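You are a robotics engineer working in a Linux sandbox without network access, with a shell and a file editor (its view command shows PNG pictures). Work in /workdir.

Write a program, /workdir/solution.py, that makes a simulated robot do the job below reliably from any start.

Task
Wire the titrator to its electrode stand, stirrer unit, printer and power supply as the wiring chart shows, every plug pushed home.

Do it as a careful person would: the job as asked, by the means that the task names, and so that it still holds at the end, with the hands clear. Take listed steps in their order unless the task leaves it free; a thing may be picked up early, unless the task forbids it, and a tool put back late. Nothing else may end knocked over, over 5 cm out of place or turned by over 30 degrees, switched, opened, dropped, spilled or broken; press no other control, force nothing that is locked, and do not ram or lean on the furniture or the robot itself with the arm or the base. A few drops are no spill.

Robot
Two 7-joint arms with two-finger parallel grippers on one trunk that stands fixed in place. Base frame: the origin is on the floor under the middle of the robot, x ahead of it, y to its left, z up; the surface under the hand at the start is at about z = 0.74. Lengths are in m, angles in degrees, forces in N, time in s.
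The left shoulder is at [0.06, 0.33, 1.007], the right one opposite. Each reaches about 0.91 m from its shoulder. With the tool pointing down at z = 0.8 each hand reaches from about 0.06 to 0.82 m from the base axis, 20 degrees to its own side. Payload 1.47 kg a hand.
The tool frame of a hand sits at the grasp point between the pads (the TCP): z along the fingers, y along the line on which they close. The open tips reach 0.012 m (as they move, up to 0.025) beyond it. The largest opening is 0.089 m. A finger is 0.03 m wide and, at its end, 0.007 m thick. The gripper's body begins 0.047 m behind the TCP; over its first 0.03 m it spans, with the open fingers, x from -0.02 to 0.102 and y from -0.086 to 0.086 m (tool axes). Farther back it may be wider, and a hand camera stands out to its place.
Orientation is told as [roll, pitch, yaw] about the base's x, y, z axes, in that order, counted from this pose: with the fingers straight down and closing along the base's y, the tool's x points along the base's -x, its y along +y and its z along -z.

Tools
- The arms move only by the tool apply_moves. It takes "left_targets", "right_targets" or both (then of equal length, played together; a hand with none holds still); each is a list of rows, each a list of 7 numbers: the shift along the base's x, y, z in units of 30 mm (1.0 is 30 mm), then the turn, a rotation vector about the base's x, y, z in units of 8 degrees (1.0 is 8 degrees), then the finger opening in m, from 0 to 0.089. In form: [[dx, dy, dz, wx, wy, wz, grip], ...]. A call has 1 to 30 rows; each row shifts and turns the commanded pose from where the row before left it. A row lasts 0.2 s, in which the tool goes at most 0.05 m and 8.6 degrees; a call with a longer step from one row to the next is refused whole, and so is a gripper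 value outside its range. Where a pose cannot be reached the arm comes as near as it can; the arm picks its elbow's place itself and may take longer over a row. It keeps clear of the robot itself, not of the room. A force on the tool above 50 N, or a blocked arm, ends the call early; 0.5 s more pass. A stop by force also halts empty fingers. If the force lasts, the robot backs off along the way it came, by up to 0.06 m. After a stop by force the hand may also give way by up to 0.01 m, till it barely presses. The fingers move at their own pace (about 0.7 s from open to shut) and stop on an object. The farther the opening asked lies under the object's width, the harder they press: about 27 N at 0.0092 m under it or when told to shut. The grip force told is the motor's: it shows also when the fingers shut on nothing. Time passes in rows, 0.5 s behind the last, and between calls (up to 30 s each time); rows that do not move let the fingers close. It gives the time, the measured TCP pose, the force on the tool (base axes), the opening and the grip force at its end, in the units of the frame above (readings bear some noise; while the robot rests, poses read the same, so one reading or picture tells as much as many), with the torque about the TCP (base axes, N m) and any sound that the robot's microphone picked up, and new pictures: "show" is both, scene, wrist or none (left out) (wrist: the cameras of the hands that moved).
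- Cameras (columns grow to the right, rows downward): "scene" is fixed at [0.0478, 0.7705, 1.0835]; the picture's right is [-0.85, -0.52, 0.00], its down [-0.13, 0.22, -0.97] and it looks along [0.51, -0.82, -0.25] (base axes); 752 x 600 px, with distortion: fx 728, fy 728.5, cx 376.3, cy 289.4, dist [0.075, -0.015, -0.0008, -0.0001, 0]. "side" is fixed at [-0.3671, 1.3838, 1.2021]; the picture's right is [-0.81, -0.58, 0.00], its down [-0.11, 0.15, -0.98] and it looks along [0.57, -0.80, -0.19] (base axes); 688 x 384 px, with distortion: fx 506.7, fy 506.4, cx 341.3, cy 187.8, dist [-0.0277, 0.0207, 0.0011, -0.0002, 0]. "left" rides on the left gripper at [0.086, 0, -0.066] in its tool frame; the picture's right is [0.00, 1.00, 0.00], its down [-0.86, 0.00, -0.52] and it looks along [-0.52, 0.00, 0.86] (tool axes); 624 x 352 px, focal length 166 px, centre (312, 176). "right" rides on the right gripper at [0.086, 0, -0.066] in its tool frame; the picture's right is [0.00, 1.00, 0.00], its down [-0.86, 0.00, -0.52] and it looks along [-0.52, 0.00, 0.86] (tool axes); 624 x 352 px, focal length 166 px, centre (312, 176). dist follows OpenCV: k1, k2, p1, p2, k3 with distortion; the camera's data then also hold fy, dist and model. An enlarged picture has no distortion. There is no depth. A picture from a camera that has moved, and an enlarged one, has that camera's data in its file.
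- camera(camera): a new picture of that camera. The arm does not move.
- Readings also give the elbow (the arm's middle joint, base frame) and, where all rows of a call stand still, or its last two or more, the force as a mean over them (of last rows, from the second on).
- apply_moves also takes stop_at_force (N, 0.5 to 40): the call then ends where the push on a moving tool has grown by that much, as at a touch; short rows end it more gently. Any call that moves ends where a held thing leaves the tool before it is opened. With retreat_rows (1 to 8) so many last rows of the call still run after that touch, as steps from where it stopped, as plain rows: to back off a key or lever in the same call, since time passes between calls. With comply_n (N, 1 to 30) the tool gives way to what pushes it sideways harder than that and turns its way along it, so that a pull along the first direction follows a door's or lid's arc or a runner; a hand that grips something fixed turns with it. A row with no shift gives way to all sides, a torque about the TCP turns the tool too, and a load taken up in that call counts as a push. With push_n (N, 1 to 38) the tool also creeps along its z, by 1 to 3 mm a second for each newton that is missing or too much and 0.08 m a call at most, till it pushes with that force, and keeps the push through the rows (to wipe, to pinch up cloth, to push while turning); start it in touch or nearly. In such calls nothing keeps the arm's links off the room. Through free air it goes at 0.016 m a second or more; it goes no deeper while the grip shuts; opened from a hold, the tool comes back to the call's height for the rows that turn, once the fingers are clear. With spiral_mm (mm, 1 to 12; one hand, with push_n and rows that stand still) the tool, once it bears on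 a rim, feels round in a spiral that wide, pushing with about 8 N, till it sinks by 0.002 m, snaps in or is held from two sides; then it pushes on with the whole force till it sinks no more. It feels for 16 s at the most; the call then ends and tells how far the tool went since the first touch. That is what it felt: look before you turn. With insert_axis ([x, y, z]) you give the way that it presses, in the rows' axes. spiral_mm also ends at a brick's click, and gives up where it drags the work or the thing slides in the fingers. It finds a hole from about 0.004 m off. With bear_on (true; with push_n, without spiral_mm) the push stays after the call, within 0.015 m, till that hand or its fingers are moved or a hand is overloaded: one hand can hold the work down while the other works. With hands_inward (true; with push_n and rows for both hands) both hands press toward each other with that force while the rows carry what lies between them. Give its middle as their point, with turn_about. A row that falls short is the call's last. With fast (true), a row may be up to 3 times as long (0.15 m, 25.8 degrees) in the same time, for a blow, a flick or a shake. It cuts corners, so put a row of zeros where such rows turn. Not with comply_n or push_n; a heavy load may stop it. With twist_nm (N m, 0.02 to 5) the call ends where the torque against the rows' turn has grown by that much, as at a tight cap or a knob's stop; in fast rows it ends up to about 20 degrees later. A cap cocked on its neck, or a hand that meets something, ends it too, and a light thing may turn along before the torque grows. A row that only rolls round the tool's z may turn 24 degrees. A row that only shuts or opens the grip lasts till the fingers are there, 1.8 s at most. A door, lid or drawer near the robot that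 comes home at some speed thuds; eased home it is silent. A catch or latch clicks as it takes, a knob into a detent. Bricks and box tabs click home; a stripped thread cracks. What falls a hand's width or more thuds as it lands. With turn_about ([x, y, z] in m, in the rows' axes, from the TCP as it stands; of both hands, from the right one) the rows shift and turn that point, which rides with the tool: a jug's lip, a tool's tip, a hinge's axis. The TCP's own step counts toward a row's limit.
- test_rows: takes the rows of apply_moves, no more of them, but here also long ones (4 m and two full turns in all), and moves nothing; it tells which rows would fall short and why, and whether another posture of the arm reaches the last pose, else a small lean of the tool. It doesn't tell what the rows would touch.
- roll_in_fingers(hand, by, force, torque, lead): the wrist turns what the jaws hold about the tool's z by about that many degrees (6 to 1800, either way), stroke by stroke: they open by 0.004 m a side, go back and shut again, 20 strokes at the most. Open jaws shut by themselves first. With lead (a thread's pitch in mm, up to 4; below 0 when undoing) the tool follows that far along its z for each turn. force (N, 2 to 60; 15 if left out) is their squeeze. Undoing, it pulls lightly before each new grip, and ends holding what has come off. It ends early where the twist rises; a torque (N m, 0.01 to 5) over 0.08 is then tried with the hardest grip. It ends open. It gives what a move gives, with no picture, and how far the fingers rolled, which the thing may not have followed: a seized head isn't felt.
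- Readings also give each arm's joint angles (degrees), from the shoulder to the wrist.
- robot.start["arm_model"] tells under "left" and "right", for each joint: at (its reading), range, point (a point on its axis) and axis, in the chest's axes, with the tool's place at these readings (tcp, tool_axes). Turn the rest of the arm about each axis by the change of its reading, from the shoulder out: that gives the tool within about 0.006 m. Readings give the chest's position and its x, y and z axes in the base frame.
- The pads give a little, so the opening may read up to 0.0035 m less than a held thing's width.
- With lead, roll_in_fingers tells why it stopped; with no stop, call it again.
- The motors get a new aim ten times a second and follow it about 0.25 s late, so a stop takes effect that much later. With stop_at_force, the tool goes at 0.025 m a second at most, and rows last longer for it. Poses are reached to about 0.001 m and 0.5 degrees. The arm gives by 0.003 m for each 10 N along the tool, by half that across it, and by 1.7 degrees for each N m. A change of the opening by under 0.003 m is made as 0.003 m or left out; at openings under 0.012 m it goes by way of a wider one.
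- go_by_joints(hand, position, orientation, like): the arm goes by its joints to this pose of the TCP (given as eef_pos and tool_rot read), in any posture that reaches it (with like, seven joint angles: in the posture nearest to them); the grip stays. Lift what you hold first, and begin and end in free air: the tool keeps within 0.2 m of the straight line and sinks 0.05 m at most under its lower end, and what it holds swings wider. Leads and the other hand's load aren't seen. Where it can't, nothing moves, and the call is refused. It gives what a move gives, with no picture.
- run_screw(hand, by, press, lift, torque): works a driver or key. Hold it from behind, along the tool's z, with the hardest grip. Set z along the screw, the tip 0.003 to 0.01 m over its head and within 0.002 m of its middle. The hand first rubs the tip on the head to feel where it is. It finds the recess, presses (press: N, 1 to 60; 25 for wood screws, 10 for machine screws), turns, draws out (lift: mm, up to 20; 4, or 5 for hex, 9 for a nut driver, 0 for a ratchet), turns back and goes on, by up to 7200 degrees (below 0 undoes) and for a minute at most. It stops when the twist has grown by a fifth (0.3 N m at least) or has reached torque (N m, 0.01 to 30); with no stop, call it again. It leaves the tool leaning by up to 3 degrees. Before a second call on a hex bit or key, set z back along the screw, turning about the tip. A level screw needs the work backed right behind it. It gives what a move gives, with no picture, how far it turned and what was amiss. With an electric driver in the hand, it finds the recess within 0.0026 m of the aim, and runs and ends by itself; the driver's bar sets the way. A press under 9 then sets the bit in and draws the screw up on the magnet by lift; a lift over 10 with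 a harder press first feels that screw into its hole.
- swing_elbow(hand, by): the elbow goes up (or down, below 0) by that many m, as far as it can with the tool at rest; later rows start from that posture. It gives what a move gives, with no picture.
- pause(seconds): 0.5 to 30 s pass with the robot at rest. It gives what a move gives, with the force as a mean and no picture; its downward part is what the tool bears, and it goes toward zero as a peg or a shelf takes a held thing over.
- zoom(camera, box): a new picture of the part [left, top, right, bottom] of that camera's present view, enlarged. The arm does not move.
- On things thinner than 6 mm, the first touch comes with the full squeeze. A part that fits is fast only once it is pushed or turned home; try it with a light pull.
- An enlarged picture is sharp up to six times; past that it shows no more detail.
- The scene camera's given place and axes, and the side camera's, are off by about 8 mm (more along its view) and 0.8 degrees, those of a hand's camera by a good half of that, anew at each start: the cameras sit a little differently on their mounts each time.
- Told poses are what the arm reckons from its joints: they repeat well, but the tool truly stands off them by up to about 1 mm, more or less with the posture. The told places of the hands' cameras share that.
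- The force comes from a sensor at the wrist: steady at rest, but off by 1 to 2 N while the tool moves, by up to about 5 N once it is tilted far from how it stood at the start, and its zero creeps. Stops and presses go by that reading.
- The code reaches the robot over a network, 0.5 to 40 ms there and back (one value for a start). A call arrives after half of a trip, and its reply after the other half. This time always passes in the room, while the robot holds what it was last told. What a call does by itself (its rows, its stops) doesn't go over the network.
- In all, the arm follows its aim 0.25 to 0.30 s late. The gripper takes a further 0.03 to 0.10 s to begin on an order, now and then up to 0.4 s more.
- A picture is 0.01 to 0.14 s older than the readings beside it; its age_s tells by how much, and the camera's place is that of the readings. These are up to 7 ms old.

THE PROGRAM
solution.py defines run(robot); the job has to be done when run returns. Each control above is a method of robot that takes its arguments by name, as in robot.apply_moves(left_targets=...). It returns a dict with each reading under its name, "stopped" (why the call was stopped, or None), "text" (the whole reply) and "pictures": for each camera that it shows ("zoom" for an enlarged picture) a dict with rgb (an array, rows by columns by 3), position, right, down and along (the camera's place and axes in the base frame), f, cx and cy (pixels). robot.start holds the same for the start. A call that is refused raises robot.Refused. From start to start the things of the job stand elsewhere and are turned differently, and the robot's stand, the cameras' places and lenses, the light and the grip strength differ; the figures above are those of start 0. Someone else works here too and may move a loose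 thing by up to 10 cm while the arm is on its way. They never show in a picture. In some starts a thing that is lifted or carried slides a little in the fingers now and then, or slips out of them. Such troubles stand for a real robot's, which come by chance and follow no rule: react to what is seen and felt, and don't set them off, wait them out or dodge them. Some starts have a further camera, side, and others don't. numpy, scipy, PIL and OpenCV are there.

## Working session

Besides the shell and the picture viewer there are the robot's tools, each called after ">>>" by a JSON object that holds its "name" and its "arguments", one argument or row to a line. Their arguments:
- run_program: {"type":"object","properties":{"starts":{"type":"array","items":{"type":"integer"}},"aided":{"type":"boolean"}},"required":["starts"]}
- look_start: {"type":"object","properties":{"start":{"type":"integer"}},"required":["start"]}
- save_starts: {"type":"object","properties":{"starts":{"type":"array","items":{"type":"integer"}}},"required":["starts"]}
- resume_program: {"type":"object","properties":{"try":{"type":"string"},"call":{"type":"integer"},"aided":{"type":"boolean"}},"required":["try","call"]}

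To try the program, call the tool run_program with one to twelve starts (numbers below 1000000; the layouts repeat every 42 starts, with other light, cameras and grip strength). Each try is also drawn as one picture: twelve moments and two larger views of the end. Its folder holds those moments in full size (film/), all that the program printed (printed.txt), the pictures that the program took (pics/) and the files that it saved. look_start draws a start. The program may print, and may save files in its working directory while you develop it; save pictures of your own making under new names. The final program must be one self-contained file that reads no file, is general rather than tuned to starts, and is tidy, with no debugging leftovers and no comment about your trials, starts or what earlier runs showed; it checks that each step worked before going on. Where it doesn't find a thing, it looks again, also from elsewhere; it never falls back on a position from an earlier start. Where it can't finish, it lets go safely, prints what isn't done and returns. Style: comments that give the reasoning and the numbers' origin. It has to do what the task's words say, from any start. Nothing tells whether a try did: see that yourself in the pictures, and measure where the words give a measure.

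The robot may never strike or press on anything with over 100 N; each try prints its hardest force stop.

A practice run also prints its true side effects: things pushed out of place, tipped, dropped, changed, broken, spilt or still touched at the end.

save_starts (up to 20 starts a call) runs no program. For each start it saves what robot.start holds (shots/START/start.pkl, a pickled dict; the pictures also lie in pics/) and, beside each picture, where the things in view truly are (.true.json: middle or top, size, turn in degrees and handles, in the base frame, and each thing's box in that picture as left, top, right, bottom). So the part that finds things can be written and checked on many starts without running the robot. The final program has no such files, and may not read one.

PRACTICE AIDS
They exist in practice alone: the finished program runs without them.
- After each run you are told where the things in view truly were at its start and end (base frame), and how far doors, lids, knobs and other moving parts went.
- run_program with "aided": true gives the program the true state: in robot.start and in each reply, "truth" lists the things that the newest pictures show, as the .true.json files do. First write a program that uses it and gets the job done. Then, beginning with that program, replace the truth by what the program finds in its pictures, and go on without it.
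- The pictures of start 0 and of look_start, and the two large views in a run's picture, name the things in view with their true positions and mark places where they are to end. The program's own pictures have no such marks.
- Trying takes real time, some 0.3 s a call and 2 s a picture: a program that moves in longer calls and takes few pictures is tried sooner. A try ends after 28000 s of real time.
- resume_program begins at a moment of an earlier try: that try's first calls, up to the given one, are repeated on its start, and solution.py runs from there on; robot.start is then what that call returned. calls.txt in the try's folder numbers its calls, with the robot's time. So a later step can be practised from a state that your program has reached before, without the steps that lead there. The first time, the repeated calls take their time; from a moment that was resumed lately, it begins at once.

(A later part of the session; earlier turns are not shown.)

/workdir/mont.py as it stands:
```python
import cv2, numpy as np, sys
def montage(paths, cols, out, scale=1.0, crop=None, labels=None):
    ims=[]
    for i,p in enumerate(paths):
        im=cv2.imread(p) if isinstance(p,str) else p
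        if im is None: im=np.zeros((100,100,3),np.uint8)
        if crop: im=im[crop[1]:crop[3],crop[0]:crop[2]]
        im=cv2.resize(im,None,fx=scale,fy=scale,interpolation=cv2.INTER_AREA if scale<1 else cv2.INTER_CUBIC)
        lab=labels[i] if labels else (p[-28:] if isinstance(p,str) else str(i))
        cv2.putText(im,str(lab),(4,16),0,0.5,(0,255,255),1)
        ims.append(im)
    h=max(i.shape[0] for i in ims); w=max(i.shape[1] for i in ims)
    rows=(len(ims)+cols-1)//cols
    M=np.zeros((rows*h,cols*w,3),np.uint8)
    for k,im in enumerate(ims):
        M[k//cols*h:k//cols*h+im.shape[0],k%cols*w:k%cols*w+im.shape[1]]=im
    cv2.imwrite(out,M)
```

```bash
cd /workdir && sed -n 348,470p dev/p1_vision.py; cat dev/p2_hand.py
```

```text
    def write(text, left, up, size):
        sheet = np.zeros((80, 50 * len(text)), np.uint8)
        cv2.putText(sheet, text, (10, 65), cv2.FONT_HERSHEY_SIMPLEX, 2, 1, 8)
        x, y, w, h = cv2.boundingRect(sheet)
        place = patch(left, up, *size)
        place[:] = 0.8 * cv2.resize(sheet[y:y + h, x:x + w].astype(np.float32), place.shape[::-1],
                                    interpolation=cv2.INTER_AREA)

    write(name.upper(), 0, -23.3, unit.letters)
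    for port, left in zip(unit.ports, port_offsets(name)):
        write(port.name, left, label_frame(name)[2] - 5.2, port.letters)
        hole = TIPS[port.fits].hole
        place = patch(left, 0, 2 * hole[0], 2 * hole[-1])
        rows, columns = np.ogrid[-1:1:place.shape[0] * 1j, -1:1:place.shape[1] * 1j]
        place[:] = 1 if len(hole) == 2 else rows ** 2 + columns ** 2 <= 1
    ink = cv2.resize(ink, None, fx=1 / fine, fy=1 / fine, interpolation=cv2.INTER_AREA)
    return cv2.GaussianBlur(ink, (0, 0), 1.0)


DRAWINGS = {name: face_drawing(name) for name in UNITS}


Sighting = namedtuple("Sighting", "score name pose view")


def search_faces(view, names, around, depth, width, turn):
    """Slides the faces' drawings over upright planes near the pose `around`.

    The planes lie up to `depth` before and behind it and are turned by up to
    `turn` degrees; a face may lie `width` to either side. Gives every fair match.
    """
    blur = max(0.6 * FACE_CELL * view.pixels_per_mm(around.p), 0.3)
    size = 2 * int(8 * view.pixels_per_mm(around.p)) + 3  # wider than any hole is high
    paper = cv2.morphologyEx(cv2.GaussianBlur(view.grey, (0, 0), 1), cv2.MORPH_CLOSE, np.ones((size, size)))
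    shown = 1 - in_the_way(view, around.p)
    ink = (1 - view.grey / np.maximum(paper, 20)) * shown
    layers = cv2.GaussianBlur(np.dstack([ink, shown]).astype(np.float32), (0, 0), blur)
    half = width / MM + max(UNITS[name].width for name in names) / 2
    lefts = np.arange(half, -half, -FACE_CELL)
    intrinsic = np.array([[view.f, 0, view.centre[0]], [0, view.f, view.centre[1]], [0, 0, 1]])
    cells = np.array([[0, 0, 0], [-FACE_CELL, 0, half], [0, -FACE_CELL, FACE_ROWS[0]]]) * MM
    sightings = []
    for heading in np.arange(-turn, turn + 0.1, 3):
        span = depth + width * np.sin(np.radians(abs(heading)))
        for ahead in np.arange(-span, span + MM, 3 * MM):
            plane = around.moved(turn=[0, 0, heading]).moved([ahead, 0, 0])
            seen = view.camera.inverse() @ plane
            if (plane.p - view.camera.p) @ plane.R[:, 0] < 0.06:
                continue
            homography = intrinsic @ (seen.R @ cells + np.outer(seen.p, [0, 0, 1]))
            strip, free = cv2.split(cv2.warpPerspective(layers, homography, (len(lefts), len(FACE_ROWS)),
                                                        flags=cv2.INTER_LINEAR | cv2.WARP_INVERSE_MAP))
            # A faint stripe keeps plain surfaces from correlating by their grain.
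            strip[:, ::2] += 0.05
            for name in names:
                scores = cv2.matchTemplate(strip, DRAWINGS[name], cv2.TM_CCOEFF_NORMED)
                if scores.max() < 0.35:
                    continue
                # Ink that is hidden cannot match: make up for it, for up to 40 % of it.
                energy = DRAWINGS[name] ** 2
                scores /= np.sqrt(np.maximum(cv2.matchTemplate(free, energy / energy.sum(), cv2.TM_CCORR), 0.6))
                for k in np.flatnonzero((scores > 0.5) & (scores == cv2.dilate(scores, np.ones((1, 21))))):
                    left = half - (k + (DRAWINGS[name].shape[1] - 1) / 2) * FACE_CELL
                    sightings.append(Sighting(scores[0, k], name, plane.moved([0, left * MM, 0]), view))
    return sightings


def name_faces(sightings):
    """The small units look alike: the best match gets its name and its place, then the next best."""
    named = {}
    for new in sorted(sightings, key=lambda sighting: -sighting.score):
        room = [abs(new.pose.p[1] - old.pose.p[1]) / MM - 0.35 * (UNITS[new.name].width + UNITS[name].width)
                for name, old in named.items()]
        if new.name not in named and min(room, default=1) > 0:
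            named[new.name] = new
    return named


def rectangle(middle, half, low, high, spacing):
    """The four sides of a rectangle on a face, short of the corners, as lines."""
    corners = np.array([[0, middle - half, low], [0, middle + half, low],
                        [0, middle + half, high], [0, middle - half, high]])
    return [(a + 0.12 * (b - a), b + 0.12 * (a - b), int(length(b - a) / spacing) + 2)
            for a, b in zip(corners, np.roll(corners, -1, 0))]


def hole_outlines(name):
    lines = []
    for port, left in zip(UNITS[name].ports, port_offsets(name)):
        hole = TIPS[port.fits].hole
        if len(hole) == 2:
            lines += rectangle(left, hole[0], -hole[1], hole[1], 3)
            continue
        for angle in np.arange(12) * np.pi / 6:
            rim = np.array([0, left + hole[0] * np.cos(angle), hole[0] * np.sin(angle)])
            lines.append((rim, rim + [0, -np.sin(angle), np.cos(angle)], 1))
    return along_lines(lines)


def fit_face(view, name, guess, off_mm, hidden=(), known=False):
    """Refines a face's pose on its printed frame and its holes; gives it and the fit's quality.

    The guess may be `off_mm` wrong; `hidden` lists the corner points of things in the
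    way. A `known` face was fitted just before, in a picture that showed more of it.
    """
    frame = along_lines(rectangle(0, *label_frame(name), 2.5))
    holes = hole_outlines(name)
    blocked = in_the_way(view, guess.p) | view.covered_by(*hidden)
    blocked = cv2.dilate(blocked, np.ones((5, 5))).astype(np.float32)
    blocked[[0, -1]] = blocked[:, [0, -1]] = 1
    image = np.log(view.grey + 10)
    upright = level([*guess.p[:2], BENCH + PORT_HEIGHT * MM], guess.heading)

    def project(x, points):
        return view.project(upright.moved(x[:3], x[3:])(points))

    def match(x, reach):
        parts = []
        for (points, directions), kind, least in ((frame, "line", 0.025), (holes, "rise", 0.25)):
            pixels, normals = projected(view, upright.moved(x[:3], x[3:]), points, directions)
            free = sample(blocked, pixels[None])[0] < 0.1
            parts.append(match_edges(image, points[free], pixels[free], normals[free], reach, kind, least))
        return joined(parts)


# ---------------------------------------------------------------- the hands

WIDE = 0.089
AJAR = 0.03  # passes a plug with 7 mm to spare on each side
NARROW = 0.023  # and with 3.5 mm: for tight places

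# The wrist's last joint has its stop where the hand points along the forearm. From this
# posture, elbow out, the hand turns a good half turn outward but only 30 to 75 degrees
# inward; with every other joint mirrored it is the other way round.
POSTURE = np.array([40, -30, -40, 125, -20, 80, -120])
MIRRORED = np.array([-1, 1, -1, 1, -1, 1, -1])


class Trouble(Exception):
    """A step did not work."""


class Hand:
    """One arm with its gripper and camera."""

    def __init__(self, robot, side):
        self.robot, self.side = robot, side
        self.outward = 1 if side == "left" else -1
        self.reply = robot.start
        self.opening = self.width
        self.mount = CAMERA
        self.parked = False
        self.turns_inward = None

    @property
    def pose(self):
        turn = Rotation.from_euler("xyz", self.reply[self.side + "_tool_rot"], degrees=True)
        return Pose(self.reply[self.side + "_eef_pos"], turn.as_matrix())

    @property
    def width(self):
        return self.reply[self.side + "_grip_width"]

    @property
    def holding(self):
        """Whether the fingers are shut on a plug (13 mm at its thinnest), not on a cord or nothing."""
        return self.opening == 0 and self.width > 0.011

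    @property
    def force(self):
        return np.array(self.reply[self.side + "_force"])

    def rows(self, targets, step, swing=8):
        """Rows along straight lines through the targets, `step` m or `swing` degrees at most each."""
        rows, here = [], self.pose
        for target in targets:
            shift = target.p - here.p
            turn = Rotation.from_matrix(target.R @ here.R.T).as_rotvec(degrees=True)
            count = int(max(length(shift) / step, length(turn) / swing)) + 1
            rows += [[*map(float, shift / count / 0.03), *map(float, turn / count / 8), self.opening]] * count
            here = target
        return rows

    def play(self, rows, **options):
        """Plays the rows; tells whether they ran to their end."""
        self.parked = False
        for first in range(0, len(rows), 30):
            self.reply = self.robot.apply_moves(**{self.side + "_targets": rows[first:first + 30]}, **options)
            if self.reply["stopped"]:
                return False
        return True

    def still(self, count):
        return [[0.0] * 6 + [self.opening]] * count

    def move(self, *targets, step=0.04, **options):
        return self.play(self.rows(targets, step), **options)

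    def reaches(self, *targets):
        rows = self.rows(targets, step=1, swing=60)
        return "would fall short" not in self.robot.test_rows(**{self.side + "_targets": rows})["text"]

    def nudge(self, shift, turn=(0, 0, 0), **options):
        """A slow step (m; rotation vector, degrees) from where the hand was last told to be."""
        count = int(length(shift) / MM - 0.01) + 1
        row = [*map(float, np.divide(shift, count * 0.03)), *map(float, np.divide(turn, count * 8)), self.opening]
        # The still rows at the end make the force reading a mean at rest.
        return self.play([row] * count + self.still(2), **options)

    def is_at(self, target, within):
        return length(self.pose.p - target.p) < within

    def heard(self, sound):
        return any(line.startswith("heard") and sound in line for line in self.reply["text"].split("\n"))

    def set_opening(self, opening):
        self.opening = opening
        self.play(self.still(1))

    def look(self, point=None, zoom=1.0):
        """A picture, enlarged about the point."""
        if point is None:
            return View(self.robot.camera(camera=self.side)["pictures"][self.side], self.mount, self.width)
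        seen = (self.pose @ self.mount).inverse()(point)
        half = np.round(PICTURE / zoom / 2)
        middle = np.round(np.clip(PICTURE / 2 + FOCAL * seen[:2] / seen[2], half, PICTURE - half))
        box = [int(value) for value in (*(middle - half), *(middle + half))]
        return View(self.robot.zoom(camera=self.side, box=box)["pictures"]["zoom"], self.mount, self.width)

    @property
    def berth(self):
        """A pose at the arm's own side, out of the other hand's way and view, well off the wrist's stop."""
        return level([0.33, 0.5 * self.outward, 1.08], 45 * self.outward if self.turns_inward is False else 0)

    def park(self):
        if not self.parked:
            here = self.pose
            self.move(Pose([*here.p[:2], max(here.p[2], 0.95)], here.R), self.berth)
            self.parked = True

    def wind(self, inward):
        """Takes the posture from which the hand turns far inward, or outward; in use, the elbow sags from it."""
        self.park()
        self.turns_inward = inward
        self.reply = self.robot.go_by_joints(
            hand=self.side, position=self.berth.p.tolist(), orientation=[0, 0, float(self.berth.heading)],
            like=(POSTURE * (MIRRORED if inward else 1)).tolist())
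        dbg(self.side, "wound", inward, np.round(self.reply[self.side + "_joint angles"]), self.reply["stopped"] or "")

    def calibrate(self):
        """Finds the camera's true pose from the fingers, open and ajar, before the bench."""
        best = 0
        for x, y in ((0.4, 0.2), (0.45, 0.1), (0.38, 0.35)):
            self.mount, views = CAMERA, []
            self.move(level([x, y * self.outward, 0.88], 0))
            for opening, zoom in ((WIDE, 2.5), (AJAR, 3)):
                self.set_opening(opening)
                views.append(self.look(self.pose([0, 0, -0.005]), zoom))
            mount, quality = calibrate(views)
            if quality > best:
                best, found = quality, mount
            if quality > 0.75:
                break
        self.mount = found
        dbg(self.side, "calibrated", round(best, 2), fmt(CAMERA.inverse() @ found))
```

```bash
cd /workdir && sed -n 1,330p dev/p3_job.py
```

```text
# ---------------------------------------------------------------- the order of the work

Socket = namedtuple("Socket", "colour unit index")
SOCKETS = [Socket(colour, name, index) for colour, (unit, port) in CHART.items()
           for name, index in ((unit, 0), ("titrator", [p.name for p in UNITS["titrator"].ports].index(port)))]
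CORD = 0.43  # a cord's length

# A plug on the bench: its pose, the points of its cord as far as that could be
# followed, and the leads that the cord meets at each.
Loose = namedtuple("Loose", "pose cord meets")


def partner(socket):
    return next(other for other in SOCKETS if other.colour == socket.colour and other != socket)


def cord_between(first, second):
    """About how the stiff cord runs, seen from above: the curve of its length that leaves both plugs straight."""
    t = np.linspace(0, 1, 40)[:, None]
    weights = np.hstack([(1 - t) ** 3, 3 * t * (1 - t) ** 2, 3 * t ** 2 * (1 - t), t ** 3])
    for handle in np.arange(0.04, 0.4, 0.01):
        curve = weights @ np.array([first([-0.025, 0, 0]), first([-handle, 0, 0]),
                                    second([-handle, 0, 0]), second([-0.025, 0, 0])])[:, :2]
        if length(np.diff(curve, axis=0)).sum() > CORD:
            break
    return curve


def best_order(loose, seats):
    """The order for the loose plugs in which moved cords get least in the way of plugs still to be taken.

    For each socket, `loose` gives its plug on the bench and `seats` that plug's pose when it is home.
    """
    @lru_cache(maxsize=None)
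    def covers(socket, partner_lies, target):
        other = partner(socket)
        # Only a cord's first half is foreseeable from this end; it hangs highest there, too.
        curve = cord_between(seats[socket], loose[other].pose if partner_lies else seats[other])[:20]
        return np.max(np.exp(-(length(curve - loose[target].pose.p[:2]) / 0.03) ** 2) * np.linspace(1, 0.5, 20))

    @lru_cache(maxsize=None)
    def disturbs(socket, other):
        if other.colour == socket.colour:
            # Carried past its partner, a plug lays the cord across that one and twists it.
            outward = np.sign(seats[socket].p[1] - seats[other].p[1])
            return 2 * np.clip((0.05 - outward * (seats[socket].p - loose[other].pose.p)[1]) / 0.05, 0, 1.5)
        # A loop that is drawn away sweeps along a plug that lies in it, or whose cord soon enters it.
        loop = loose[socket].cord[:, :2].astype(np.float32)
        inside = [np.exp(-k / 8) for k, point in enumerate([loose[other].pose.p, *loose[other].cord[:10]])
                  if cv2.pointPolygonTest(loop, tuple(point[:2]), False) > 0]
        way = abs(seats[socket].p[1] - loose[socket].pose.p[1])
        return 1.5 * max(inside, default=0) * min(0.3 + way / 0.2, 1)

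    def risk(socket, left):
        return (sum(covers(moved, partner(moved) in left, socket) for moved in loose if moved not in left)
                + sum(covers(moved, False, socket) for moved in SOCKETS
                      if moved not in loose and partner(moved) in loose and partner(moved) not in left)
                + sum(disturbs(socket, other) for other in left - {socket}))

    @lru_cache(maxsize=None)
    def cheapest(left):
        options = [(risk(socket, left) + cheapest(left - {socket})[0], [socket] + cheapest(left - {socket})[1])
                   for socket in sorted(left)]
        return min(options, default=(0.0, []))

    dbg("plan", cheapest(frozenset(loose))[0], *[s.colour[:3] + ">" + s.unit[:3] for s in cheapest(frozenset(loose))[1]])
    return cheapest(frozenset(loose))[1]


# ---------------------------------------------------------------- getting at a plug

# The hand on a plug, in the plug's frame. The fingers' front edges stay 9 mm
# behind the plug's shoulder, and their ends 2 mm over the bench.
GRIP = Pose([-0.009, 0, 0.0205])
FINGERS = 0.025  # how far the fingers' ends reach below the hand
OVER_CORDS = 0.0025  # this much higher, the fingers clear a cord that lies flat
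OVER_PLUGS = 0.0125  # and this much, a plug

# Where the fingers come down, from their place on the plug, and how far open. They
# then slide into place, and so push aside any cord that lies across the plug.
Entry = namedtuple("Entry", "ahead left opening")
ENTRIES = [Entry(ahead * MM, left * MM, opening) for opening in (AJAR, NARROW)
           for ahead, left in ((0, 0), (-12, 0), (-24, 0), (-36, 0), (-48, 0), (12, 0), (24, 0), (36, 0),
                               (0, 32), (0, -32))]


def under_fingers(points, pose, opening, spare=0.003):
    """How many of the points lie under or between the fingers (30 by 7 mm) of a hand at that pose."""
    away = np.abs(pose.inverse()(points))
    return np.sum((away[:, 0] < 0.015 + spare) & (away[:, 1] < opening / 2 + 0.007 + spare))


class Hemmed(Trouble):
    """The fingers cannot get at a plug where it lies."""


# ---------------------------------------------------------------- the job

STIFFNESS = 2500  # N/m: what it takes to bend the arm, as measured in pushing
PUSH_LIMIT = 38  # N: plugs take up to 30, and rub in their ports
TUG_LIMIT = 5  # N: a seated plug comes out at 8
BENCH_DEPTH = 0.27  # from the titrator to just short of the bench's front edge
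CARRY_HEIGHT = 0.11  # takes a plug and the fingers over the top of every housing


class Job:
    def __init__(self, robot):
        self.left, self.right = self.hands = Hand(robot, "left"), Hand(robot, "right")
        self.faces = {}  # where each unit's face was last seen
        self.loose = {}  # for each empty socket, where its plug was last seen
        self.leads = {}  # for each colour, points of the bench on which that lead was last seen
        self.done = set()
        self.failures = Counter()
        self.entries_tried = {socket: Counter() for socket in SOCKETS}  # since its plug was last moved
        self.pinches_tried = Counter()
        self.mistaken = []  # places that looked like a plug only from afar

    def port(self, socket):
        """A port's pose, level: where a plug's shoulder ends up."""
        pose = port_pose(socket.unit, self.faces[socket.unit], socket.index)
        return level(pose.p, pose.heading)

    def seat(self, socket):
        return self.port(socket).moved([-BODY[0] * MM, 0, 0])

    def hands_for(self, socket):
        """Both hands; first the one on the side of the titrator where this lead's unit stands."""
        on_left = self.faces[CHART[socket.colour][0]].p[1] > self.faces["titrator"].p[1]
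        return self.hands if on_left else self.hands[::-1]

    def take_turn(self, hand, inward=False):
        (self.right if hand is self.left else self.left).park()
        if hand.parked or hand.turns_inward != inward:
            hand.wind(inward)

    def hand_for(self, socket, pose):
        """Makes ready a hand whose wrist can turn to that pose on the bench."""
        for inward in (False, True):
            for hand in self.hands_for(socket):
                way = hand.outward * (-1 if inward else 1)
                # Wound inward, an arm is at ease only on its own side; else it reaches well across.
                if pose.heading * way > -80 and pose.p[1] * hand.outward > (0.15 if inward else -0.25):
                    hand.park()
                    self.take_turn(hand, inward)
                    if hand.reaches(pose.raised(0.15), pose, pose.moved(turn=[0, 0, -5 * way])):
                        return hand
        raise Hemmed(f"the {socket.colour} plug is out of reach")

    def room_before(self, point):
        """How far a point lies in front of the unit that is nearest to it sideways, and that unit."""
        local = {name: face.inverse()(point) for name, face in self.faces.items()}
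        nearest = min(local, key=lambda name: abs(local[name][1]) - UNITS[name].width * MM / 2)
        return -local[nearest][0], UNITS[nearest]

    def on_open_bench(self, point):
        # Nearer to a unit than 12 mm is its shadow.
        return 0.012 < self.room_before(point)[0] and self.faces["titrator"].p[0] - point[0] < BENCH_DEPTH

    def spots(self, near, reach):
        """Places for a plug's axis, well clear of units and bench edge, up to `reach` left and right of a point."""
        return np.array([[self.faces["titrator"].p[0] - before, near[1] + aside, BENCH + BODY[2] * MM]
                         for before in np.arange(0.1, 0.21, 0.02) for aside in np.arange(-reach, reach + MM, 0.02)])

    def other_end(self, socket):
        """The pose of the plug at the other end of this socket's lead."""
        other = partner(socket)
        return self.loose[other].pose if other in self.loose else self.seat(other)

    def clear_of_units(self, pose):
        """Whether the fingers and the gripper's body have room at that pose."""
        outline = along_lines([((16, -24, -24), (16, 24, -24), 3), ((-16, -24, -24), (-16, 24, -24), 3),
                               ((20, -66, 47), (20, 66, 47), 9), ((-20, -66, 47), (-20, 66, 47), 2),
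                               ((-102, -35, 47), (-102, 35, 47), 3)])[0]
        for point in pose(outline):
            room, unit = self.room_before(point)
            if room < 0.004 and point[2] < BENCH + (unit.height + 3) * MM:
                return False
        return True

    # ------------------------------------------------------------ looking round

    def survey(self):
        """Calibrates the hands' cameras and finds the units."""
        sightings = []
        for attempt, (x, y, z) in enumerate(((0.38, 0.17, 0.92), (0.33, 0.3, 0.94), (0.43, 0.1, 0.95))):
            for hand in self.hands:
                self.take_turn(hand)
                if attempt == 0:
                    hand.calibrate()
                hand.opening = WIDE
                hand.move(level([x, y * hand.outward, z], 0).moved(turn=[0, -35, 0]))
                for aside in (0, 0.3):
                    spot = level([x + 0.19, (y + aside) * hand.outward, BENCH + PORT_HEIGHT * MM], 0)
                    sightings += search_faces(hand.look(spot.p, 2), list(UNITS), spot, 0.16, 0.25, 21)
            named = name_faces(sightings)
            self.faces = {name: sighting.pose for name, sighting in named.items()}
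            dbg("survey", *[x for n, s in named.items() for x in (n[:3], s.score, s.pose)])
            if len(named) == len(UNITS):
                return
        raise Trouble("not found: " + ", ".join(set(UNITS) - set(self.faces)))

    def plugs_in(self, view, colour, masks, middle, reach):
        """The plugs of a colour that lie within `reach` of a point, as (score, pose), best first."""
        size = int(2 * reach / MM)
        return find_plugs(view, colour, masks, middle[:2] - reach, (size, size), self.on_open_bench)

    def follow(self, view, colour, masks, pose):
        cord = trace_cord(view, colour, masks, pose, 45)
        meets = leads_along(view, colour, masks, cord)
        # Beyond the bench, the dark floor looks like the black lead.
        return Loose(pose, cord, [met if self.on_open_bench(point) else set() for point, met in zip(cord, meets)])

    def look_for_plugs(self, shift):
        """Each hand looks down on its half of the bench, for the plugs of the empty sockets."""
        middle = self.faces["titrator"].p
        found = {colour: [] for colour in CHART}
        self.leads = {colour: np.zeros((0, 3)) for colour in CHART}
        for hand in sorted(self.hands, key=lambda hand: hand.parked):
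            hand.opening = AJAR
            if hand.turns_inward:
                hand.wind(False)
            hand.move(level([middle[0] - 0.13 + shift[0], middle[1] + (0.2 + shift[1]) * hand.outward, 1.0], 0))
            # The upper part of the picture, short of the fingers, shows the bench from the front edge to the units.
            view = hand.look(hand.pose([-0.12, 0, -0.26]), 1.7)
            masks = colour_masks(view)
            for colour in CHART:
                points = view.on_plane(np.argwhere(masks[colour] > 0.5)[::5, ::-1], BENCH)
                self.leads[colour] = np.vstack([self.leads[colour], points[middle[0] - points[:, 0] < BENCH_DEPTH]])
                for score, pose in self.plugs_in(view, colour, masks, view.hand.p, 0.4):
                    # Of two pictures of a plug, the one that sees it more from above counts.
                    score -= 0.2 * max(abs(pose.p[1] - view.camera.p[1]) - 0.2, 0) / 0.15
                    score -= 0.15 * sum(c == colour and length(pose.p - p) < 0.015 for c, p in self.mistaken)
                    found[colour].append((score, self.follow(view, colour, masks, pose)))
        before, self.loose = self.loose, {}
        for colour, candidates in found.items():
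            plugs = []
            for score, plug in sorted(candidates, key=lambda candidate: -candidate[0]):
                if score > 0.45 and all(length(plug.pose.p - other.pose.p) > 0.02 for other in plugs):
                    plugs.append(plug)
            dbg("  plugs", colour, *[x for s, p in sorted(candidates, key=lambda c: -c[0])[:4] if s > 0.4 for x in (s, p.pose, len(p.cord))])
            empty = sorted((s for s in SOCKETS if s.colour == colour and s not in self.done),
                           key=lambda s: self.port(s).p[1])
            plugs = plugs[:len(empty)]
            if len(plugs) == 1:
                empty.sort(key=lambda s: length((before[s].pose if s in before else self.port(s)).p - plugs[0].pose.p))
            # The left plug goes to the left socket: crossed over, the stiff cord stands up in a loop.
            leftward = rotation([0, 0, 90]) @ sum((plug.pose.R[:, 0] for plug in plugs), np.array([0.5, 0, 0]))
            self.loose.update(zip(empty, sorted(plugs, key=lambda plug: plug.pose.p @ leftward)))

    def look_down_on(self, hand, point, zoom):
        """A picture from straight above a point, where nothing is displaced by its height."""
        hand.opening = AJAR
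        hand.move(level([point[0] - hand.mount.p[0], point[1], 1.0], 0))
        view = hand.look(point, zoom)
        return view, colour_masks(view)

    def find_face(self, hand, socket, side, move):
        """Moves above and before a port, a little to one side, and finds its unit anew; gives the view."""
        name = socket.unit
        for aside in (0.055 * side, -0.055 * side):
            move(self.port(socket).moved([-0.08, aside, 0.09], [0, -30, 0]))
            face = self.faces[name]
            # The second, wider search is for a unit that someone has moved.
            for zoom, names, reach, turn in ((2.2 if name == "titrator" else 3, [name], 0.03, 12),
                                             (1.4, list(UNITS), 0.12, 30)):
                view = hand.look(face.p, zoom)
                sighting = name_faces(search_faces(view, names, face, reach, reach, turn)).get(name)
                if sighting:
                    pose, quality = fit_face(view, name, sighting.pose, 2.5)
                    dbg("  face", name, sighting.score, "fit", face.inverse() @ pose, quality)
                    if quality > 0.55:
                        self.faces[name] = pose
                        return view
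        raise Trouble(f"the {name} is not to be seen")

    # ------------------------------------------------------------ freeing a plug

    def entangled(self, socket, plug, among):
        """For how many steps from its plug a cord may be wound round a lead of the titrator's other side.

        Leads can lie linked like the rings of a chain. Those of opposite sides are too
        short to be plugged in so: the second of their two plugs has to be drawn through first.
        Only the leads count whose titrator end is `among` these sockets.
        """
        others = {s.colour for s in among if s.unit == "titrator" and self.hands_for(s) != self.hands_for(socket)}
        steps = [k + 1 for k, met in enumerate(plug.meets[:25]) if met & others]
        return max(steps, default=0) if socket.unit == "titrator" else 0

    def choose_pinch(self, hand, socket):
        """Where to pinch a plug's cord, just past any tangle, and where to draw it: two poses of the hand."""
        colour, plug = socket.colour, self.loose[socket]
        middle = plug.cord[min(self.entangled(socket, plug, SOCKETS) + 5, len(plug.cord) - 1)]
        view, masks = self.look_down_on(hand, middle, 2)
        plug = self.follow(view, colour, masks, plug.pose)
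        wound = self.entangled(socket, plug, SOCKETS)
        clutter = clutter_round(view, colour, masks, plug.pose, plug.cord[:wound + 18])
        pinches = []
        for k in range(2, min(wound + 15, len(plug.cord) - 1)):
            run = plug.cord[k + 1] - plug.cord[k - 1]
            # Of the two headings along the cord, the one that the wrist turns to.
            heading = ((np.degrees(np.arctan2(run[1], run[0])) * hand.outward + 30) % 180 - 30) * hand.outward
            pose = level([*plug.cord[k, :2], BENCH + FINGERS], heading)
            if self.clear_of_units(pose) and self.on_open_bench(pose.p):
                cost = (under_fingers(clutter.all, pose, NARROW) + 4 * k + 500 * (k < wound + 2)
                        + 60 * self.pinches_tried[socket, k // 3])
                pinches.append((cost, k, pose))
        if not pinches:
            raise Trouble(f"the {colour} cord is not to be got at")
        cost, k, pose = min(pinches)
        self.pinches_tried[socket, k // 3] += 1
        # Far enough for the plug (50 mm long) to pass the tangle; not so far that the cord pulls at its other end.
        spots = self.spots(pose.p, 0.24)
        short = np.abs(length(spots - plug.cord[wound if wound < k else 0]) - k * CORD_STEP - 0.07)
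        taut = np.maximum(length(spots - self.other_end(socket)([-0.06, 0, 0])) - (CORD - k * CORD_STEP - 0.06), 0)
        goal = spots[np.argmin(short + 5 * taut + 0.4 * length(spots - pose.p))]
        dbg("DRAW", hand.side, socket, plug.pose, "wound", wound, "at", k, "cost", cost, pose, "to", goal * 1e3)
        return pose, Pose([*goal[:2], pose.p[2]], pose.R)

    def draw_free(self, socket):
        """Pinches a plug's cord where that lies free, and draws the plug away by it."""
        hand = self.hands_for(socket)[0]
        hand.park()
        self.take_turn(hand)
        self.entries_tried[socket].clear()
        pinch, goal = self.choose_pinch(hand, socket)
        hand.opening = NARROW
        hand.move(pinch.raised(0.15), pinch.raised(0.06))
        try:
```

```bash
cd /workdir && sed -n 330,630p dev/p3_job.py
```

```text
        try:
            hand.move(pinch.raised(-0.002), step=0.005, stop_at_force=3)
            dbg("  down", pinch.inverse() @ hand.pose, bool(hand.reply["stopped"]))
            if hand.is_at(pinch, 0.006):
                hand.set_opening(0)
                dbg("  pinched", hand.width * 1e3)
                hand.move(hand.pose.raised(0.012), goal.raised(0.012), goal.raised(0.004), step=0.012, stop_at_force=3)
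                dbg("  drawn", hand.pose, hand.width * 1e3, (hand.reply["stopped"] or "")[:60])
        finally:
            self.let_go(hand)

    # ------------------------------------------------------------ taking a plug

    def look_closer(self, hand, socket):
        """A loose plug's pose, and the clutter round it."""
        colour, plug = socket.colour, self.loose[socket].pose
        view, masks = self.look_down_on(hand, plug.p, 3)
        for score, guess in self.plugs_in(view, colour, masks, plug.p, 0.04):
            if length(guess.p - plug.p) < 0.02:
                seen, quality = fit_lying(view, colour, guess, 2.5)
                dbg("  above", score, plug.inverse() @ seen, quality)
                if score > 0.45 and quality > 0.3 and abs((plug.inverse() @ seen).heading) < 45:
                    return seen, clutter_round(view, colour, masks, seen, trace_cord(view, colour, masks, seen, 8))
        self.mistaken.append((colour, plug.p))
        raise Trouble(f"the {colour} plug is not where it was seen")

    def choose_entry(self, socket, plug, clutter):
        """The way for the fingers to a plug that is least cluttered; one that has failed counts less."""
        def start(entry):
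            return plug.moved([entry.ahead, entry.left, 0]) @ GRIP

        def is_open(entry):
            return all(self.clear_of_units(pose) and under_fingers(clutter.solid, pose, entry.opening, 0) < 20
                       for pose in (start(entry), plug @ GRIP))

        def cost(entry):
            # A cord right across the fingers' way counts about 200; the simpler of two free ways wins.
            return (under_fingers(clutter.all, start(entry), entry.opening) + 70 * self.entries_tried[socket][entry[:2]]
                    + 500 * abs(entry.ahead) + 1500 * abs(entry.left) + 8 * (entry.opening < AJAR))

        entry = min(filter(is_open, ENTRIES), key=cost, default=None)
        dbg("  entry", entry and np.array(entry) * 1e3, entry and under_fingers(clutter.all, start(entry), entry.opening), "direct", under_fingers(clutter.all, plug @ GRIP, AJAR), "solid", under_fingers(clutter.solid, plug @ GRIP, NARROW, 0))
        if entry is None:
            raise Hemmed(f"there is no room beside the {socket.colour} plug")
        self.entries_tried[socket][entry[:2]] += 1
        return entry

    def hover_over(self, hand, colour, plug):
        """From close by, with the fingers just over any hanging cord: the plug's exact pose."""
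        hand.move((plug @ GRIP).raised(0.15))
        hand.move((plug @ GRIP).raised(0.05), step=0.02)
        view = hand.look(plug.p, 3.3)
        seen, quality = fit_lying(view, colour, plug, 7)
        dbg("  hover", plug.inverse() @ seen, quality)
        if quality > 0.5:
            return seen
        # It may lie tilted or half hidden, and still be there.
        for score, guess in self.plugs_in(view, colour, colour_masks(view), plug.p, 0.04):
            if score > 0.45 and length(guess.p - plug.p) < 0.012:
                return Pose(guess.p, plug.R)
        raise Trouble(f"the {colour} plug has moved")

    def grasp(self, hand, socket):
        """Takes hold of a socket's plug on the bench; gives its pose in the hand."""
        colour = socket.colour
        plug, clutter = self.look_closer(hand, socket)
        entry = self.choose_entry(socket, plug, clutter)
        cluttered = under_fingers(clutter.all, plug @ GRIP, AJAR) > 10
        nose_covered = np.sum(length(clutter.all - plug([0.015, 0, 0])) < 0.016) > 10
        plug = self.hover_over(hand, colour, plug)
        final = (plug @ GRIP).raised(OVER_CORDS * cluttered)
        beside = final.moved([entry.ahead, entry.left, 0])
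        hand.opening = entry.opening
        hand.move(beside.raised(0.05))
        sweep = OVER_PLUGS - OVER_CORDS * cluttered if entry.left else 0
        hand.move(beside.raised(sweep), final.raised(sweep), final, step=0.005, stop_at_force=6)
        dbg("  down", final.inverse() @ hand.pose, bool(hand.reply["stopped"]))
        if not hand.is_at(final, 0.004):
            raise Trouble(f"the fingers met something beside the {colour} plug")
        hand.set_opening(0)
        if not hand.holding:
            raise Trouble(f"the fingers missed the {colour} plug")
        self.entries_tried[socket].clear()
        hold = Pose((hand.pose.inverse() @ plug).p * [1, 0, 1])
        if entry.ahead < 0 or nose_covered:
            # Backward along the bench first: that takes the plug's nose out from under the cord.
            self.carry(hand, hand.pose.moved([-0.04, 0, 0.004]))
        return hold

    def carry(self, hand, *targets):
        """Moves with a plug in the hand, and stops if its cord catches or it meets something."""
        for target in targets:
            # A cord that slips off the fingers ends a call, too, with the plug still held.
            while not hand.move(target, step=0.012, stop_at_force=TUG_LIMIT) and hand.holding:
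                if "left the tool" not in hand.reply["stopped"]:
                    raise Trouble("the plug or its cord caught on something")
            if not hand.holding:
                raise Trouble("the plug slipped out of the fingers")

    def lay_down(self, hand, socket, hold):
        """Lays the held plug where no other lead is, pointing at the units as far as the wrist turns."""
        spots = self.spots(hand.pose(hold.p), 0.08)
        others = np.vstack([points for colour, points in self.leads.items() if colour != socket.colour])
        room = np.array([length(others - spot).min(initial=0.05) for spot in spots])
        taut = np.maximum(length(spots - self.other_end(socket).p) - (CORD - 0.1), 0)
        pose = Pose(spots[np.argmax(room - taut - 0.1 * length(spots - self.port(socket).p))]) @ hold.inverse()
        dbg("  lay down", pose)
        if hand.pose.p[2] < pose.p[2] + 0.05:
            hand.move(Pose([*hand.pose.p[:2], pose.p[2] + 0.05], hand.pose.R), step=0.012, stop_at_force=TUG_LIMIT)
        hand.move(Pose([*pose.p[:2], hand.pose.p[2]], pose.R), step=0.012, stop_at_force=TUG_LIMIT)
        hand.move(Pose([*hand.pose.p[:2], pose.p[2]], hand.pose.R), step=0.008, stop_at_force=TUG_LIMIT)

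    def let_go(self, hand):
        if hand.opening < NARROW:
            hand.set_opening(NARROW)
        hand.move(hand.pose.raised(0.05), step=0.012, stop_at_force=TUG_LIMIT)
        hand.move(Pose([*hand.pose.p[:2], max(hand.pose.p[2], 0.92)], hand.pose.R))

    # ------------------------------------------------------------ plugging in

    def aim(self, socket, hold, depth):
        """The hand's pose with the plug's tip that deep in its port (before it, if below 0)."""
        reach = (BODY[0] + TIPS[socket.colour].length) * MM
        return self.port(socket).moved([depth - reach, 0, 0]) @ hold.inverse()

    def tip(self, hand, socket, hold):
        """Where the tip's end is, in the port's frame."""
        reach = (BODY[0] + TIPS[socket.colour].length) * MM
        return (self.port(socket).inverse() @ hand.pose @ hold)([reach, 0, 0])

    def check_hold(self, view, colour, hold, slack):
        """The held plug's pose in the hand as a picture shows it, if the plug can be pushed in so."""
        hold, quality = fit_held(view, colour, hold, slack)
        dbg("  hold", view.opening * 1e3, hold, quality)
        # The shoulder has to stand 3 mm out of the fingers, and a third of the body be between them.
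        if quality < 0.45 or not 0.003 < hold.p[0] < 0.02:
            raise Trouble(f"the {colour} plug has slid in the fingers")
        return hold

    def line_up(self, hand, socket, hold):
        """Sees plug and port in one picture, so that the camera's errors cancel; gives the new hold."""
        colour, name = socket.colour, socket.unit
        self.carry(hand, self.aim(socket, hold, -0.025).raised(0.02), self.aim(socket, hold, -0.014))
        view = hand.look(self.port(socket)([-0.014, 0, 0]), 3.5)
        hold = self.check_hold(view, colour, hold, (2 * MM, 2 * MM, 3))
        hidden = [(view.hand @ hold)(part) for part in PARTS[colour]]
        face, quality = fit_face(view, name, self.faces[name], 3.5, hidden, known=True)
        dbg("  lineup face", self.faces[name].inverse() @ face, quality)
        if quality > 0.4:
            self.faces[name] = face
        return hold, quality > 0.4

    def push_home(self, hand, socket, hold):
        """Pushes the plug into its port; tells whether it snapped in."""
        for _ in range(3):
            hand.move(self.aim(socket, hold, -0.004), step=0.004, stop_at_force=TUG_LIMIT)
            if length(self.tip(hand, socket, hold)[1:]) < 0.5 * MM:
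                break
        axes, zero, upright = self.port(socket).R, hand.force, self.aim(socket, hold, 0)
        tip = TIPS[socket.colour].length * MM

        def step(ahead):
            # The bent arm strays and tilts, so each step also yields sideways and rights the hand.
            across = np.clip(0.6 * ((hand.force - zero) @ axes)[1:] / STIFFNESS, -1.5 * MM, 1.5 * MM)
            turn = Rotation.from_matrix(upright.R @ hand.pose.R.T).as_rotvec(degrees=True)
            hand.nudge(axes @ [ahead, *across], np.clip(0.7 * turn, -1, 1))
            dbg("    push", self.tip(hand, socket, hold) * 1e3, (hand.force - zero) @ axes, "SNAP" * hand.heard("snap"))
            return -(hand.force - zero) @ axes[:, 0]

        hand.nudge(axes @ [0.004 + tip, 0, 0], stop_at_force=2.5)
        dbg("  touch", self.tip(hand, socket, hold) * 1e3, (hand.force - zero) @ axes)
        push, rise = 0, 0
        # A light unit slides first, till the rail behind the units holds it.
        while not hand.heard("snap") and hand.holding and push < PUSH_LIMIT and self.tip(hand, socket, hold)[0] < 0.16:
            rise = step(0.004 if rise < 1.5 and push < 25 else 0.002) - push
            push += rise
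        snapped = hand.heard("snap")
        if push > 2:
            step(-push / STIFFNESS)
        # Home, the tip reckons 2.5 mm deeper than it is long.
        slid = self.tip(hand, socket, hold)[0] - (tip + 0.0025 if snapped else 0)
        dbg("  pushed", snapped, push, "slid", slid * 1e3)
        self.faces[socket.unit] = self.faces[socket.unit].moved([max(slid, 0), 0, 0])
        return snapped

    def plug_in(self, hand, socket, hold):
        """Plugs in what the hand has just taken; failing that, lays it where it can be taken properly."""
        colour = socket.colour
        # To the side where its cord trails, the plug and the fingers hide the least of the face.
        side = np.copysign(1, self.other_end(socket).p[1] - self.port(socket).p[1])
        # A round tip also goes in on its side. Any other width means a plug on edge, or a cord pinched too.
        widths = 2 * MM * (BODY[1:] if len(TIPS[colour].section) == 1 else BODY[1:2])
        try:
            dbg("  width", hand.width * 1e3, hold)
            if min(abs(hand.width - widths)) > 0.8 * MM:
                raise Trouble(f"the {colour} plug is not squarely in the fingers")
            if not hand.reaches(hand.pose.raised(CARRY_HEIGHT), self.aim(socket, hold, 0.03)):
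                raise Trouble(f"the {colour} plug has to be taken anew")
            self.carry(hand, hand.pose.raised(CARRY_HEIGHT))
            hold = self.check_hold(hand.look(hand.pose(hold([0.005, 0, 0])), 4), colour, hold, (4 * MM, 1 * MM, 2))
            # A plug that lay on a cord is held askew, and its pitch is then hard to tell from its depth.
            if abs(hold.R[2, 0]) > np.sin(np.radians(5)) and self.failures[socket] % 2 == 0:
                raise Trouble(f"the {colour} plug is tilted in the fingers")
            for _ in range(3):
                self.find_face(hand, socket, side, lambda pose: self.carry(hand, pose))
                hold, seen = self.line_up(hand, socket, hold)
                if seen and self.push_home(hand, socket, hold):
                    self.done.add(socket)
                    return
                hand.move(Pose(hand.pose.p - 0.03 * self.port(socket).R[:, 0], hand.pose.R), step=0.004)
                self.carry(hand, hand.pose.raised(0.03))
            raise Trouble(f"the {colour} plug does not go home")
        finally:
            if hand.holding and socket not in self.done:
                self.lay_down(hand, socket, hold)

    def connect(self, socket):
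        """Takes a socket's plug off the bench and plugs it in."""
        plug = self.loose[socket]
        dbg("CONNECT", socket, plug.pose, "failures", self.failures[socket], "wound", self.entangled(socket, plug, self.done))
        # The crossing may be a harmless one, so it is given up on after a few tugs.
        wound = self.entangled(socket, plug, self.done) and self.failures[socket] % 6 < 4
        if wound or sum(self.entries_tried[socket].values()) >= 2:
            raise Hemmed(f"the {socket.colour} plug lies badly")
        hand = self.hand_for(socket, plug.pose @ GRIP)
        try:
            self.plug_in(hand, socket, self.grasp(hand, socket))
        finally:
            self.let_go(hand)

    # ------------------------------------------------------------ checking

    def inspect(self, socket):
        """Looks whether a socket's plug is home; if it stands part way out, plugs it in anew."""
        hand = self.hands_for(socket)[0]
        self.take_turn(hand)
        for side in (0.5, -0.5):
            hand.opening = WIDE
            view = self.find_face(hand, socket, side, hand.move)
            out, quality = fit_seated(view, socket.colour, self.seat(socket))
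            dbg("  inspect", socket, out * 1e3, quality)
            if quality > 0.4:
                break
        self.done.discard(socket)
        # Seated plugs measure up to 1.5 mm out; short of the catch, one stands 4 mm out at least.
        if quality > 0.4 and out < 2.7 * MM:
            self.done.add(socket)
        elif quality > 0.4:
            grip = self.seat(socket).moved([-out, 0, 0]) @ GRIP
            hand.opening = NARROW
            try:
                hand.move(grip.moved([-0.02, 0, 0.07]), grip.raised(0.04), step=0.02)
                if hand.move(grip, step=0.005, stop_at_force=3):
                    hand.set_opening(0)
                    hand.move(grip.moved([-0.03, 0, 0]), step=0.004)
                    self.plug_in(hand, socket, GRIP.inverse())
            finally:
                self.let_go(hand)

    def work(self):
        self.survey()
        shifts = itertools.cycle([(-0.03, 0.12), (0.04, -0.06), (-0.06, 0.04)])
        shift = (0, 0)
        for _ in range(30):
            self.look_for_plugs(shift)
            shift, socket = (0, 0), None
            try:
                if self.loose:
                    # A plug that is entangled or keeps failing waits: moving the others may free it.
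                    order = best_order(self.loose, {s: self.seat(s) for s in SOCKETS})
                    socket = min(order, key=lambda s: (self.failures[s] // 3,
                                                       self.entangled(s, self.loose[s], self.done) > 0))
                    try:
                        self.connect(socket)
                    except Hemmed:
                        self.draw_free(socket)
                        raise
                if not self.loose or len(self.done) == len(SOCKETS):
                    shift = next(shifts)
                    for socket in sorted(SOCKETS, key=lambda s: (self.hands_for(s)[0].side, self.port(s).p[1])):
                        self.inspect(socket)
                    if len(self.done) == len(SOCKETS):
                        return
            except Trouble as trouble:
                dbg("TROUBLE", trouble)
                self.failures[socket] += 1


def run(robot):
    job = Job(robot)
    try:
        job.work()
    except (Trouble, robot.Refused) as trouble:
        print("Stopped:", trouble)
    for hand in job.hands:
        hand.park()
    for socket in SOCKETS:
        if socket not in job.done:
            print(f"Not done: the {socket.colour} lead is not plugged into the {socket.unit}.")
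```

```bash
cd /workdir && ls runs | tail -30 && cat dev/ev.py dev/rp.py dev/ov.py dev/devlog.py && ls runs/015_start16
```

```text
008_start10
008_start9
009_start0
009_start10
009_start14
009_start9
010_start0
011_start0
011_start13
011_start16
011_start19
011_start22
011_start3
011_start5
011_start9
012_start16
013_start3
014_start16
015_start1
015_start11
015_start12
015_start16
015_start19
015_start2
015_start3
015_start4
015_start6
015_start7
015_start8
015_start9
"""summary of a batch: python3 dev/ev.py 011"""
import sys,glob,re,pickle,numpy as np
TOT={'red':54,'yellow':53,'blue':49,'black':50}
PORT={'red':('electrode stand',0),'yellow':('stirrer unit',2),'blue':('printer',4),'black':('power supply',5)}
for run in sorted(glob.glob('runs/%s_start*'%sys.argv[1]),key=lambda r:int(r.split('start')[1])):
    try: T=open(run+'/dbg.txt').read()
    except OSError: print(run,'no dbg'); continue
    log=pickle.load(open(run+'/calls.pkl','rb')); res={}
    for n,kw,r in log:
        tr=r.get('truth') if isinstance(r,dict) else None
        if not tr: continue
        for c,(u,k) in PORT.items():
            for name,off in((u,0),('titrator',(2.5-k)*36.7)):
                U=[t for t in tr if t['name']==name]; P=[t for t in tr if t['name']==c+' plug']
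                if U and P:
                    a=np.radians(U[0]['yaw']+90); R=np.array([[np.cos(a),np.sin(a)],[-np.sin(a),np.cos(a)]])
                    d=min((R@(np.array(p['centre'][:2])-U[0]['centre'][:2])*1e3+[70+TOT[c]/2-(TOT[c]-42),-off] for p in P),key=np.linalg.norm)
                    if np.linalg.norm(d)<30: res[c,name]=d[0]
    print(run[5:],'connects',T.count('CONNECT'),T.strip().split('\n')[-1],'home',' '.join('%.0f'%v for v in res.values()),'|',open(run+'/printed.txt').read().strip().replace('\n',' / ')[-400:])
    ent=re.findall(r'\[(\d+)\] entry \[(.*?)\] (\d+) direct (\d+)',T)
    e=['%s:%s(%s/%s)'%(i,x.replace('.','').replace(' ',','),a,b) for i,x,a,b in ent if int(b)>10]
    if e: print('    entries',' '.join(e))
    for l in T.split('\n'):
        if 'TROUBLE' in l or 'pushed False' in l: print('   ',l[:110])
"""offline access to a recorded run"""
import sys,glob,pickle,time; sys.path.insert(0,'dev'); sys.path.insert(0,'.')
import p1_vision as V
from p1_vision import *
from mont import montage
np.set_printoptions(precision=2,suppress=True,linewidth=220)
def fmt(p): return '%s %s' % (p.p * 1e3, Rotation.from_matrix(p.R).as_rotvec(degrees=True))
def tface(t): return level([*t['centre'][:2],BENCH+.046],t['yaw']+90).moved([-.07,0,0])
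class Rec:
    def __init__(s,run):
        if not run.startswith('runs/'): run='runs/'+run
        s.run=run; s.log=pickle.load(open(run+'/calls.pkl','rb')); s.mount={}
        for h in('left','right'):
            s.mount[h]=CAMERA
            idx=[i for i,(n,kw,r) in enumerate(s.log) if n=='zoom' and kw['camera']==h][:2]
            if idx: s.mount[h]=calibrate([s.view(i) for i in idx])[0]
    def st(s,i):
        while not(isinstance(s.log[i][2],dict) and 'left_grip_width' in s.log[i][2]): i-=1
        return s.log[i][2]
    def pics(s): return [i for i,(n,kw,r) in enumerate(s.log) if n in('zoom','camera')]
    def view(s,i):
        n,kw,r=s.log[i]; h=kw['camera']
        return View(r['pictures']['zoom' if n=='zoom' else h],s.mount[h],s.st(i)[h+'_grip_width'])
    def truth(s,i,name): return [t for t in s.log[i][2].get('truth') or [] if t['name']==name]
def img(v,s=1): return cv2.resize(v.rgb[...,::-1].astype(np.uint8),None,fx=s,fy=s,interpolation=cv2.INTER_CUBIC)
def draw(v,c,pose,im,col=(0,255,0),s=1):
    for cloud in PARTS[c]:
        h=cv2.convexHull((v.project(pose(cloud))*s+(s-1)/2).astype(np.float32))
        cv2.polylines(im,[(h*16).round().astype(np.int32)],True,col,1,cv2.LINE_AA,4)
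def drawface(v,n,pose,im,col=(255,0,255),s=1):
    for pts in (along_lines(rectangle(0,*label_frame(n),2.5))[0],hole_outlines(n)[0]):
        for u in v.project(pose(pts))*s+(s-1)/2: cv2.circle(im,tuple((u*16).round().astype(int)),12,col,-1,cv2.LINE_AA,4)
if __name__=='__main__':
    R=Rec(sys.argv[1]); idx=eval(sys.argv[2]) if len(sys.argv)>2 else R.pics(); sc=float(sys.argv[3]) if len(sys.argv)>3 else 1
    idx=[i for i in idx if i in R.pics()]
    montage([img(R.view(i)) for i in idx],int(3/sc),'v/m1.png',sc,labels=idx)
"""bird's-eye overview per round: python3 dev/ov.py RUN [from to]"""
import sys,re; sys.path.insert(0,'dev')
from rp import *
R=Rec(sys.argv[1]); T=open(R.run+'/dbg.txt').read(); lo,hi=(int(sys.argv[2]),int(sys.argv[3])) if len(sys.argv)>2 else (0,9999)
m=re.search(r'tit [\d.]+ \[([\d.]+) ([-\d.]+)',T); fx,fy=float(m.group(1))/1e3,float(m.group(2))/1e3
ims=[];lab=[]
for m in re.finditer(r'\[(\d+)\] CONNECT (\S+)',T):
    i=int(m.group(1))
    if not lo<=i<=hi: continue
    P=[k for k in R.pics() if k<=i][-2:]; V2=sorted((R.view(k) for k in P),key=lambda v:-v.hand.p[1])
    xs=np.arange(fx+.05,fx-.31,-.0012); ys=np.arange(fy+.45,fy-.45,-.0012)
    pts=np.stack([*np.meshgrid(xs,ys,indexing='ij'),np.full((len(xs),len(ys)),BENCH+.005)],-1)
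    a,b=(sample(v.rgb,v.project(pts),outside=0) for v in V2)
    w=(pts[...,1:2]>fy); im=np.where(w,a,b)[...,::-1]
    ims.append(np.clip(im*(125/np.median(im)),0,255).astype(np.uint8)); lab.append('%d %s'%(i,m.group(2)))
montage(ims,3,'v/m1.png',float(sys.argv[4]) if len(sys.argv)>4 else 0.82,labels=lab)


# ---- development only: records every call
import pickle as _pk, time as _tm, traceback as _tb
np.set_printoptions(precision=2, suppress=True, linewidth=220)
class _Log:
    def __init__(s, robot):
        s._r = robot; s.start = robot.start; s.Refused = robot.Refused; s.log = [('start', {}, robot.start)]
    def __getattr__(s, name):
        def call(**kw):
            try: r = getattr(s._r, name)(**kw)
            except s._r.Refused as e:
                s.log.append((name, kw, ('refused', str(e)))); raise
            s.log.append((name, kw, r)); return r
        return call
_run = run
LOG = None
def N(): return '[%d]' % (len(LOG.log) - 1)
def fmt(p): return '[%.1f %.1f %.1f|%.1f %.1f %.1f]' % (*(p.p * 1e3), *Rotation.from_matrix(p.R).as_rotvec(degrees=True))
DBG = []
def dbg(*a):
    DBG.append(' '.join([N()] + [fmt(x) if isinstance(x, Pose) else '%.2f' % x if isinstance(x, (float, np.floating)) else x.colour[:3] + '>' + x.unit[:3] if isinstance(x, Socket) else str(x) for x in a]))
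def run(robot):
    global LOG
    LOG = _Log(robot); t0 = _tm.time()
    try: _run(LOG)
    except Exception: print(_tb.format_exc())
    finally:
        DBG.append('calls %d real %.0f' % (len(LOG.log), _tm.time() - t0))
        import re
        open('dbg.txt', 'w').write(re.sub(' +', ' ', '\n'.join(DBG)).replace('[ ', '[').replace(' ]', ']') + '\n')
        _pk.dump(LOG.log, open('calls.pkl', 'wb'))
calls.pkl
calls.txt
dbg.txt
film
film.png
pics
printed.txt
solution.py
```

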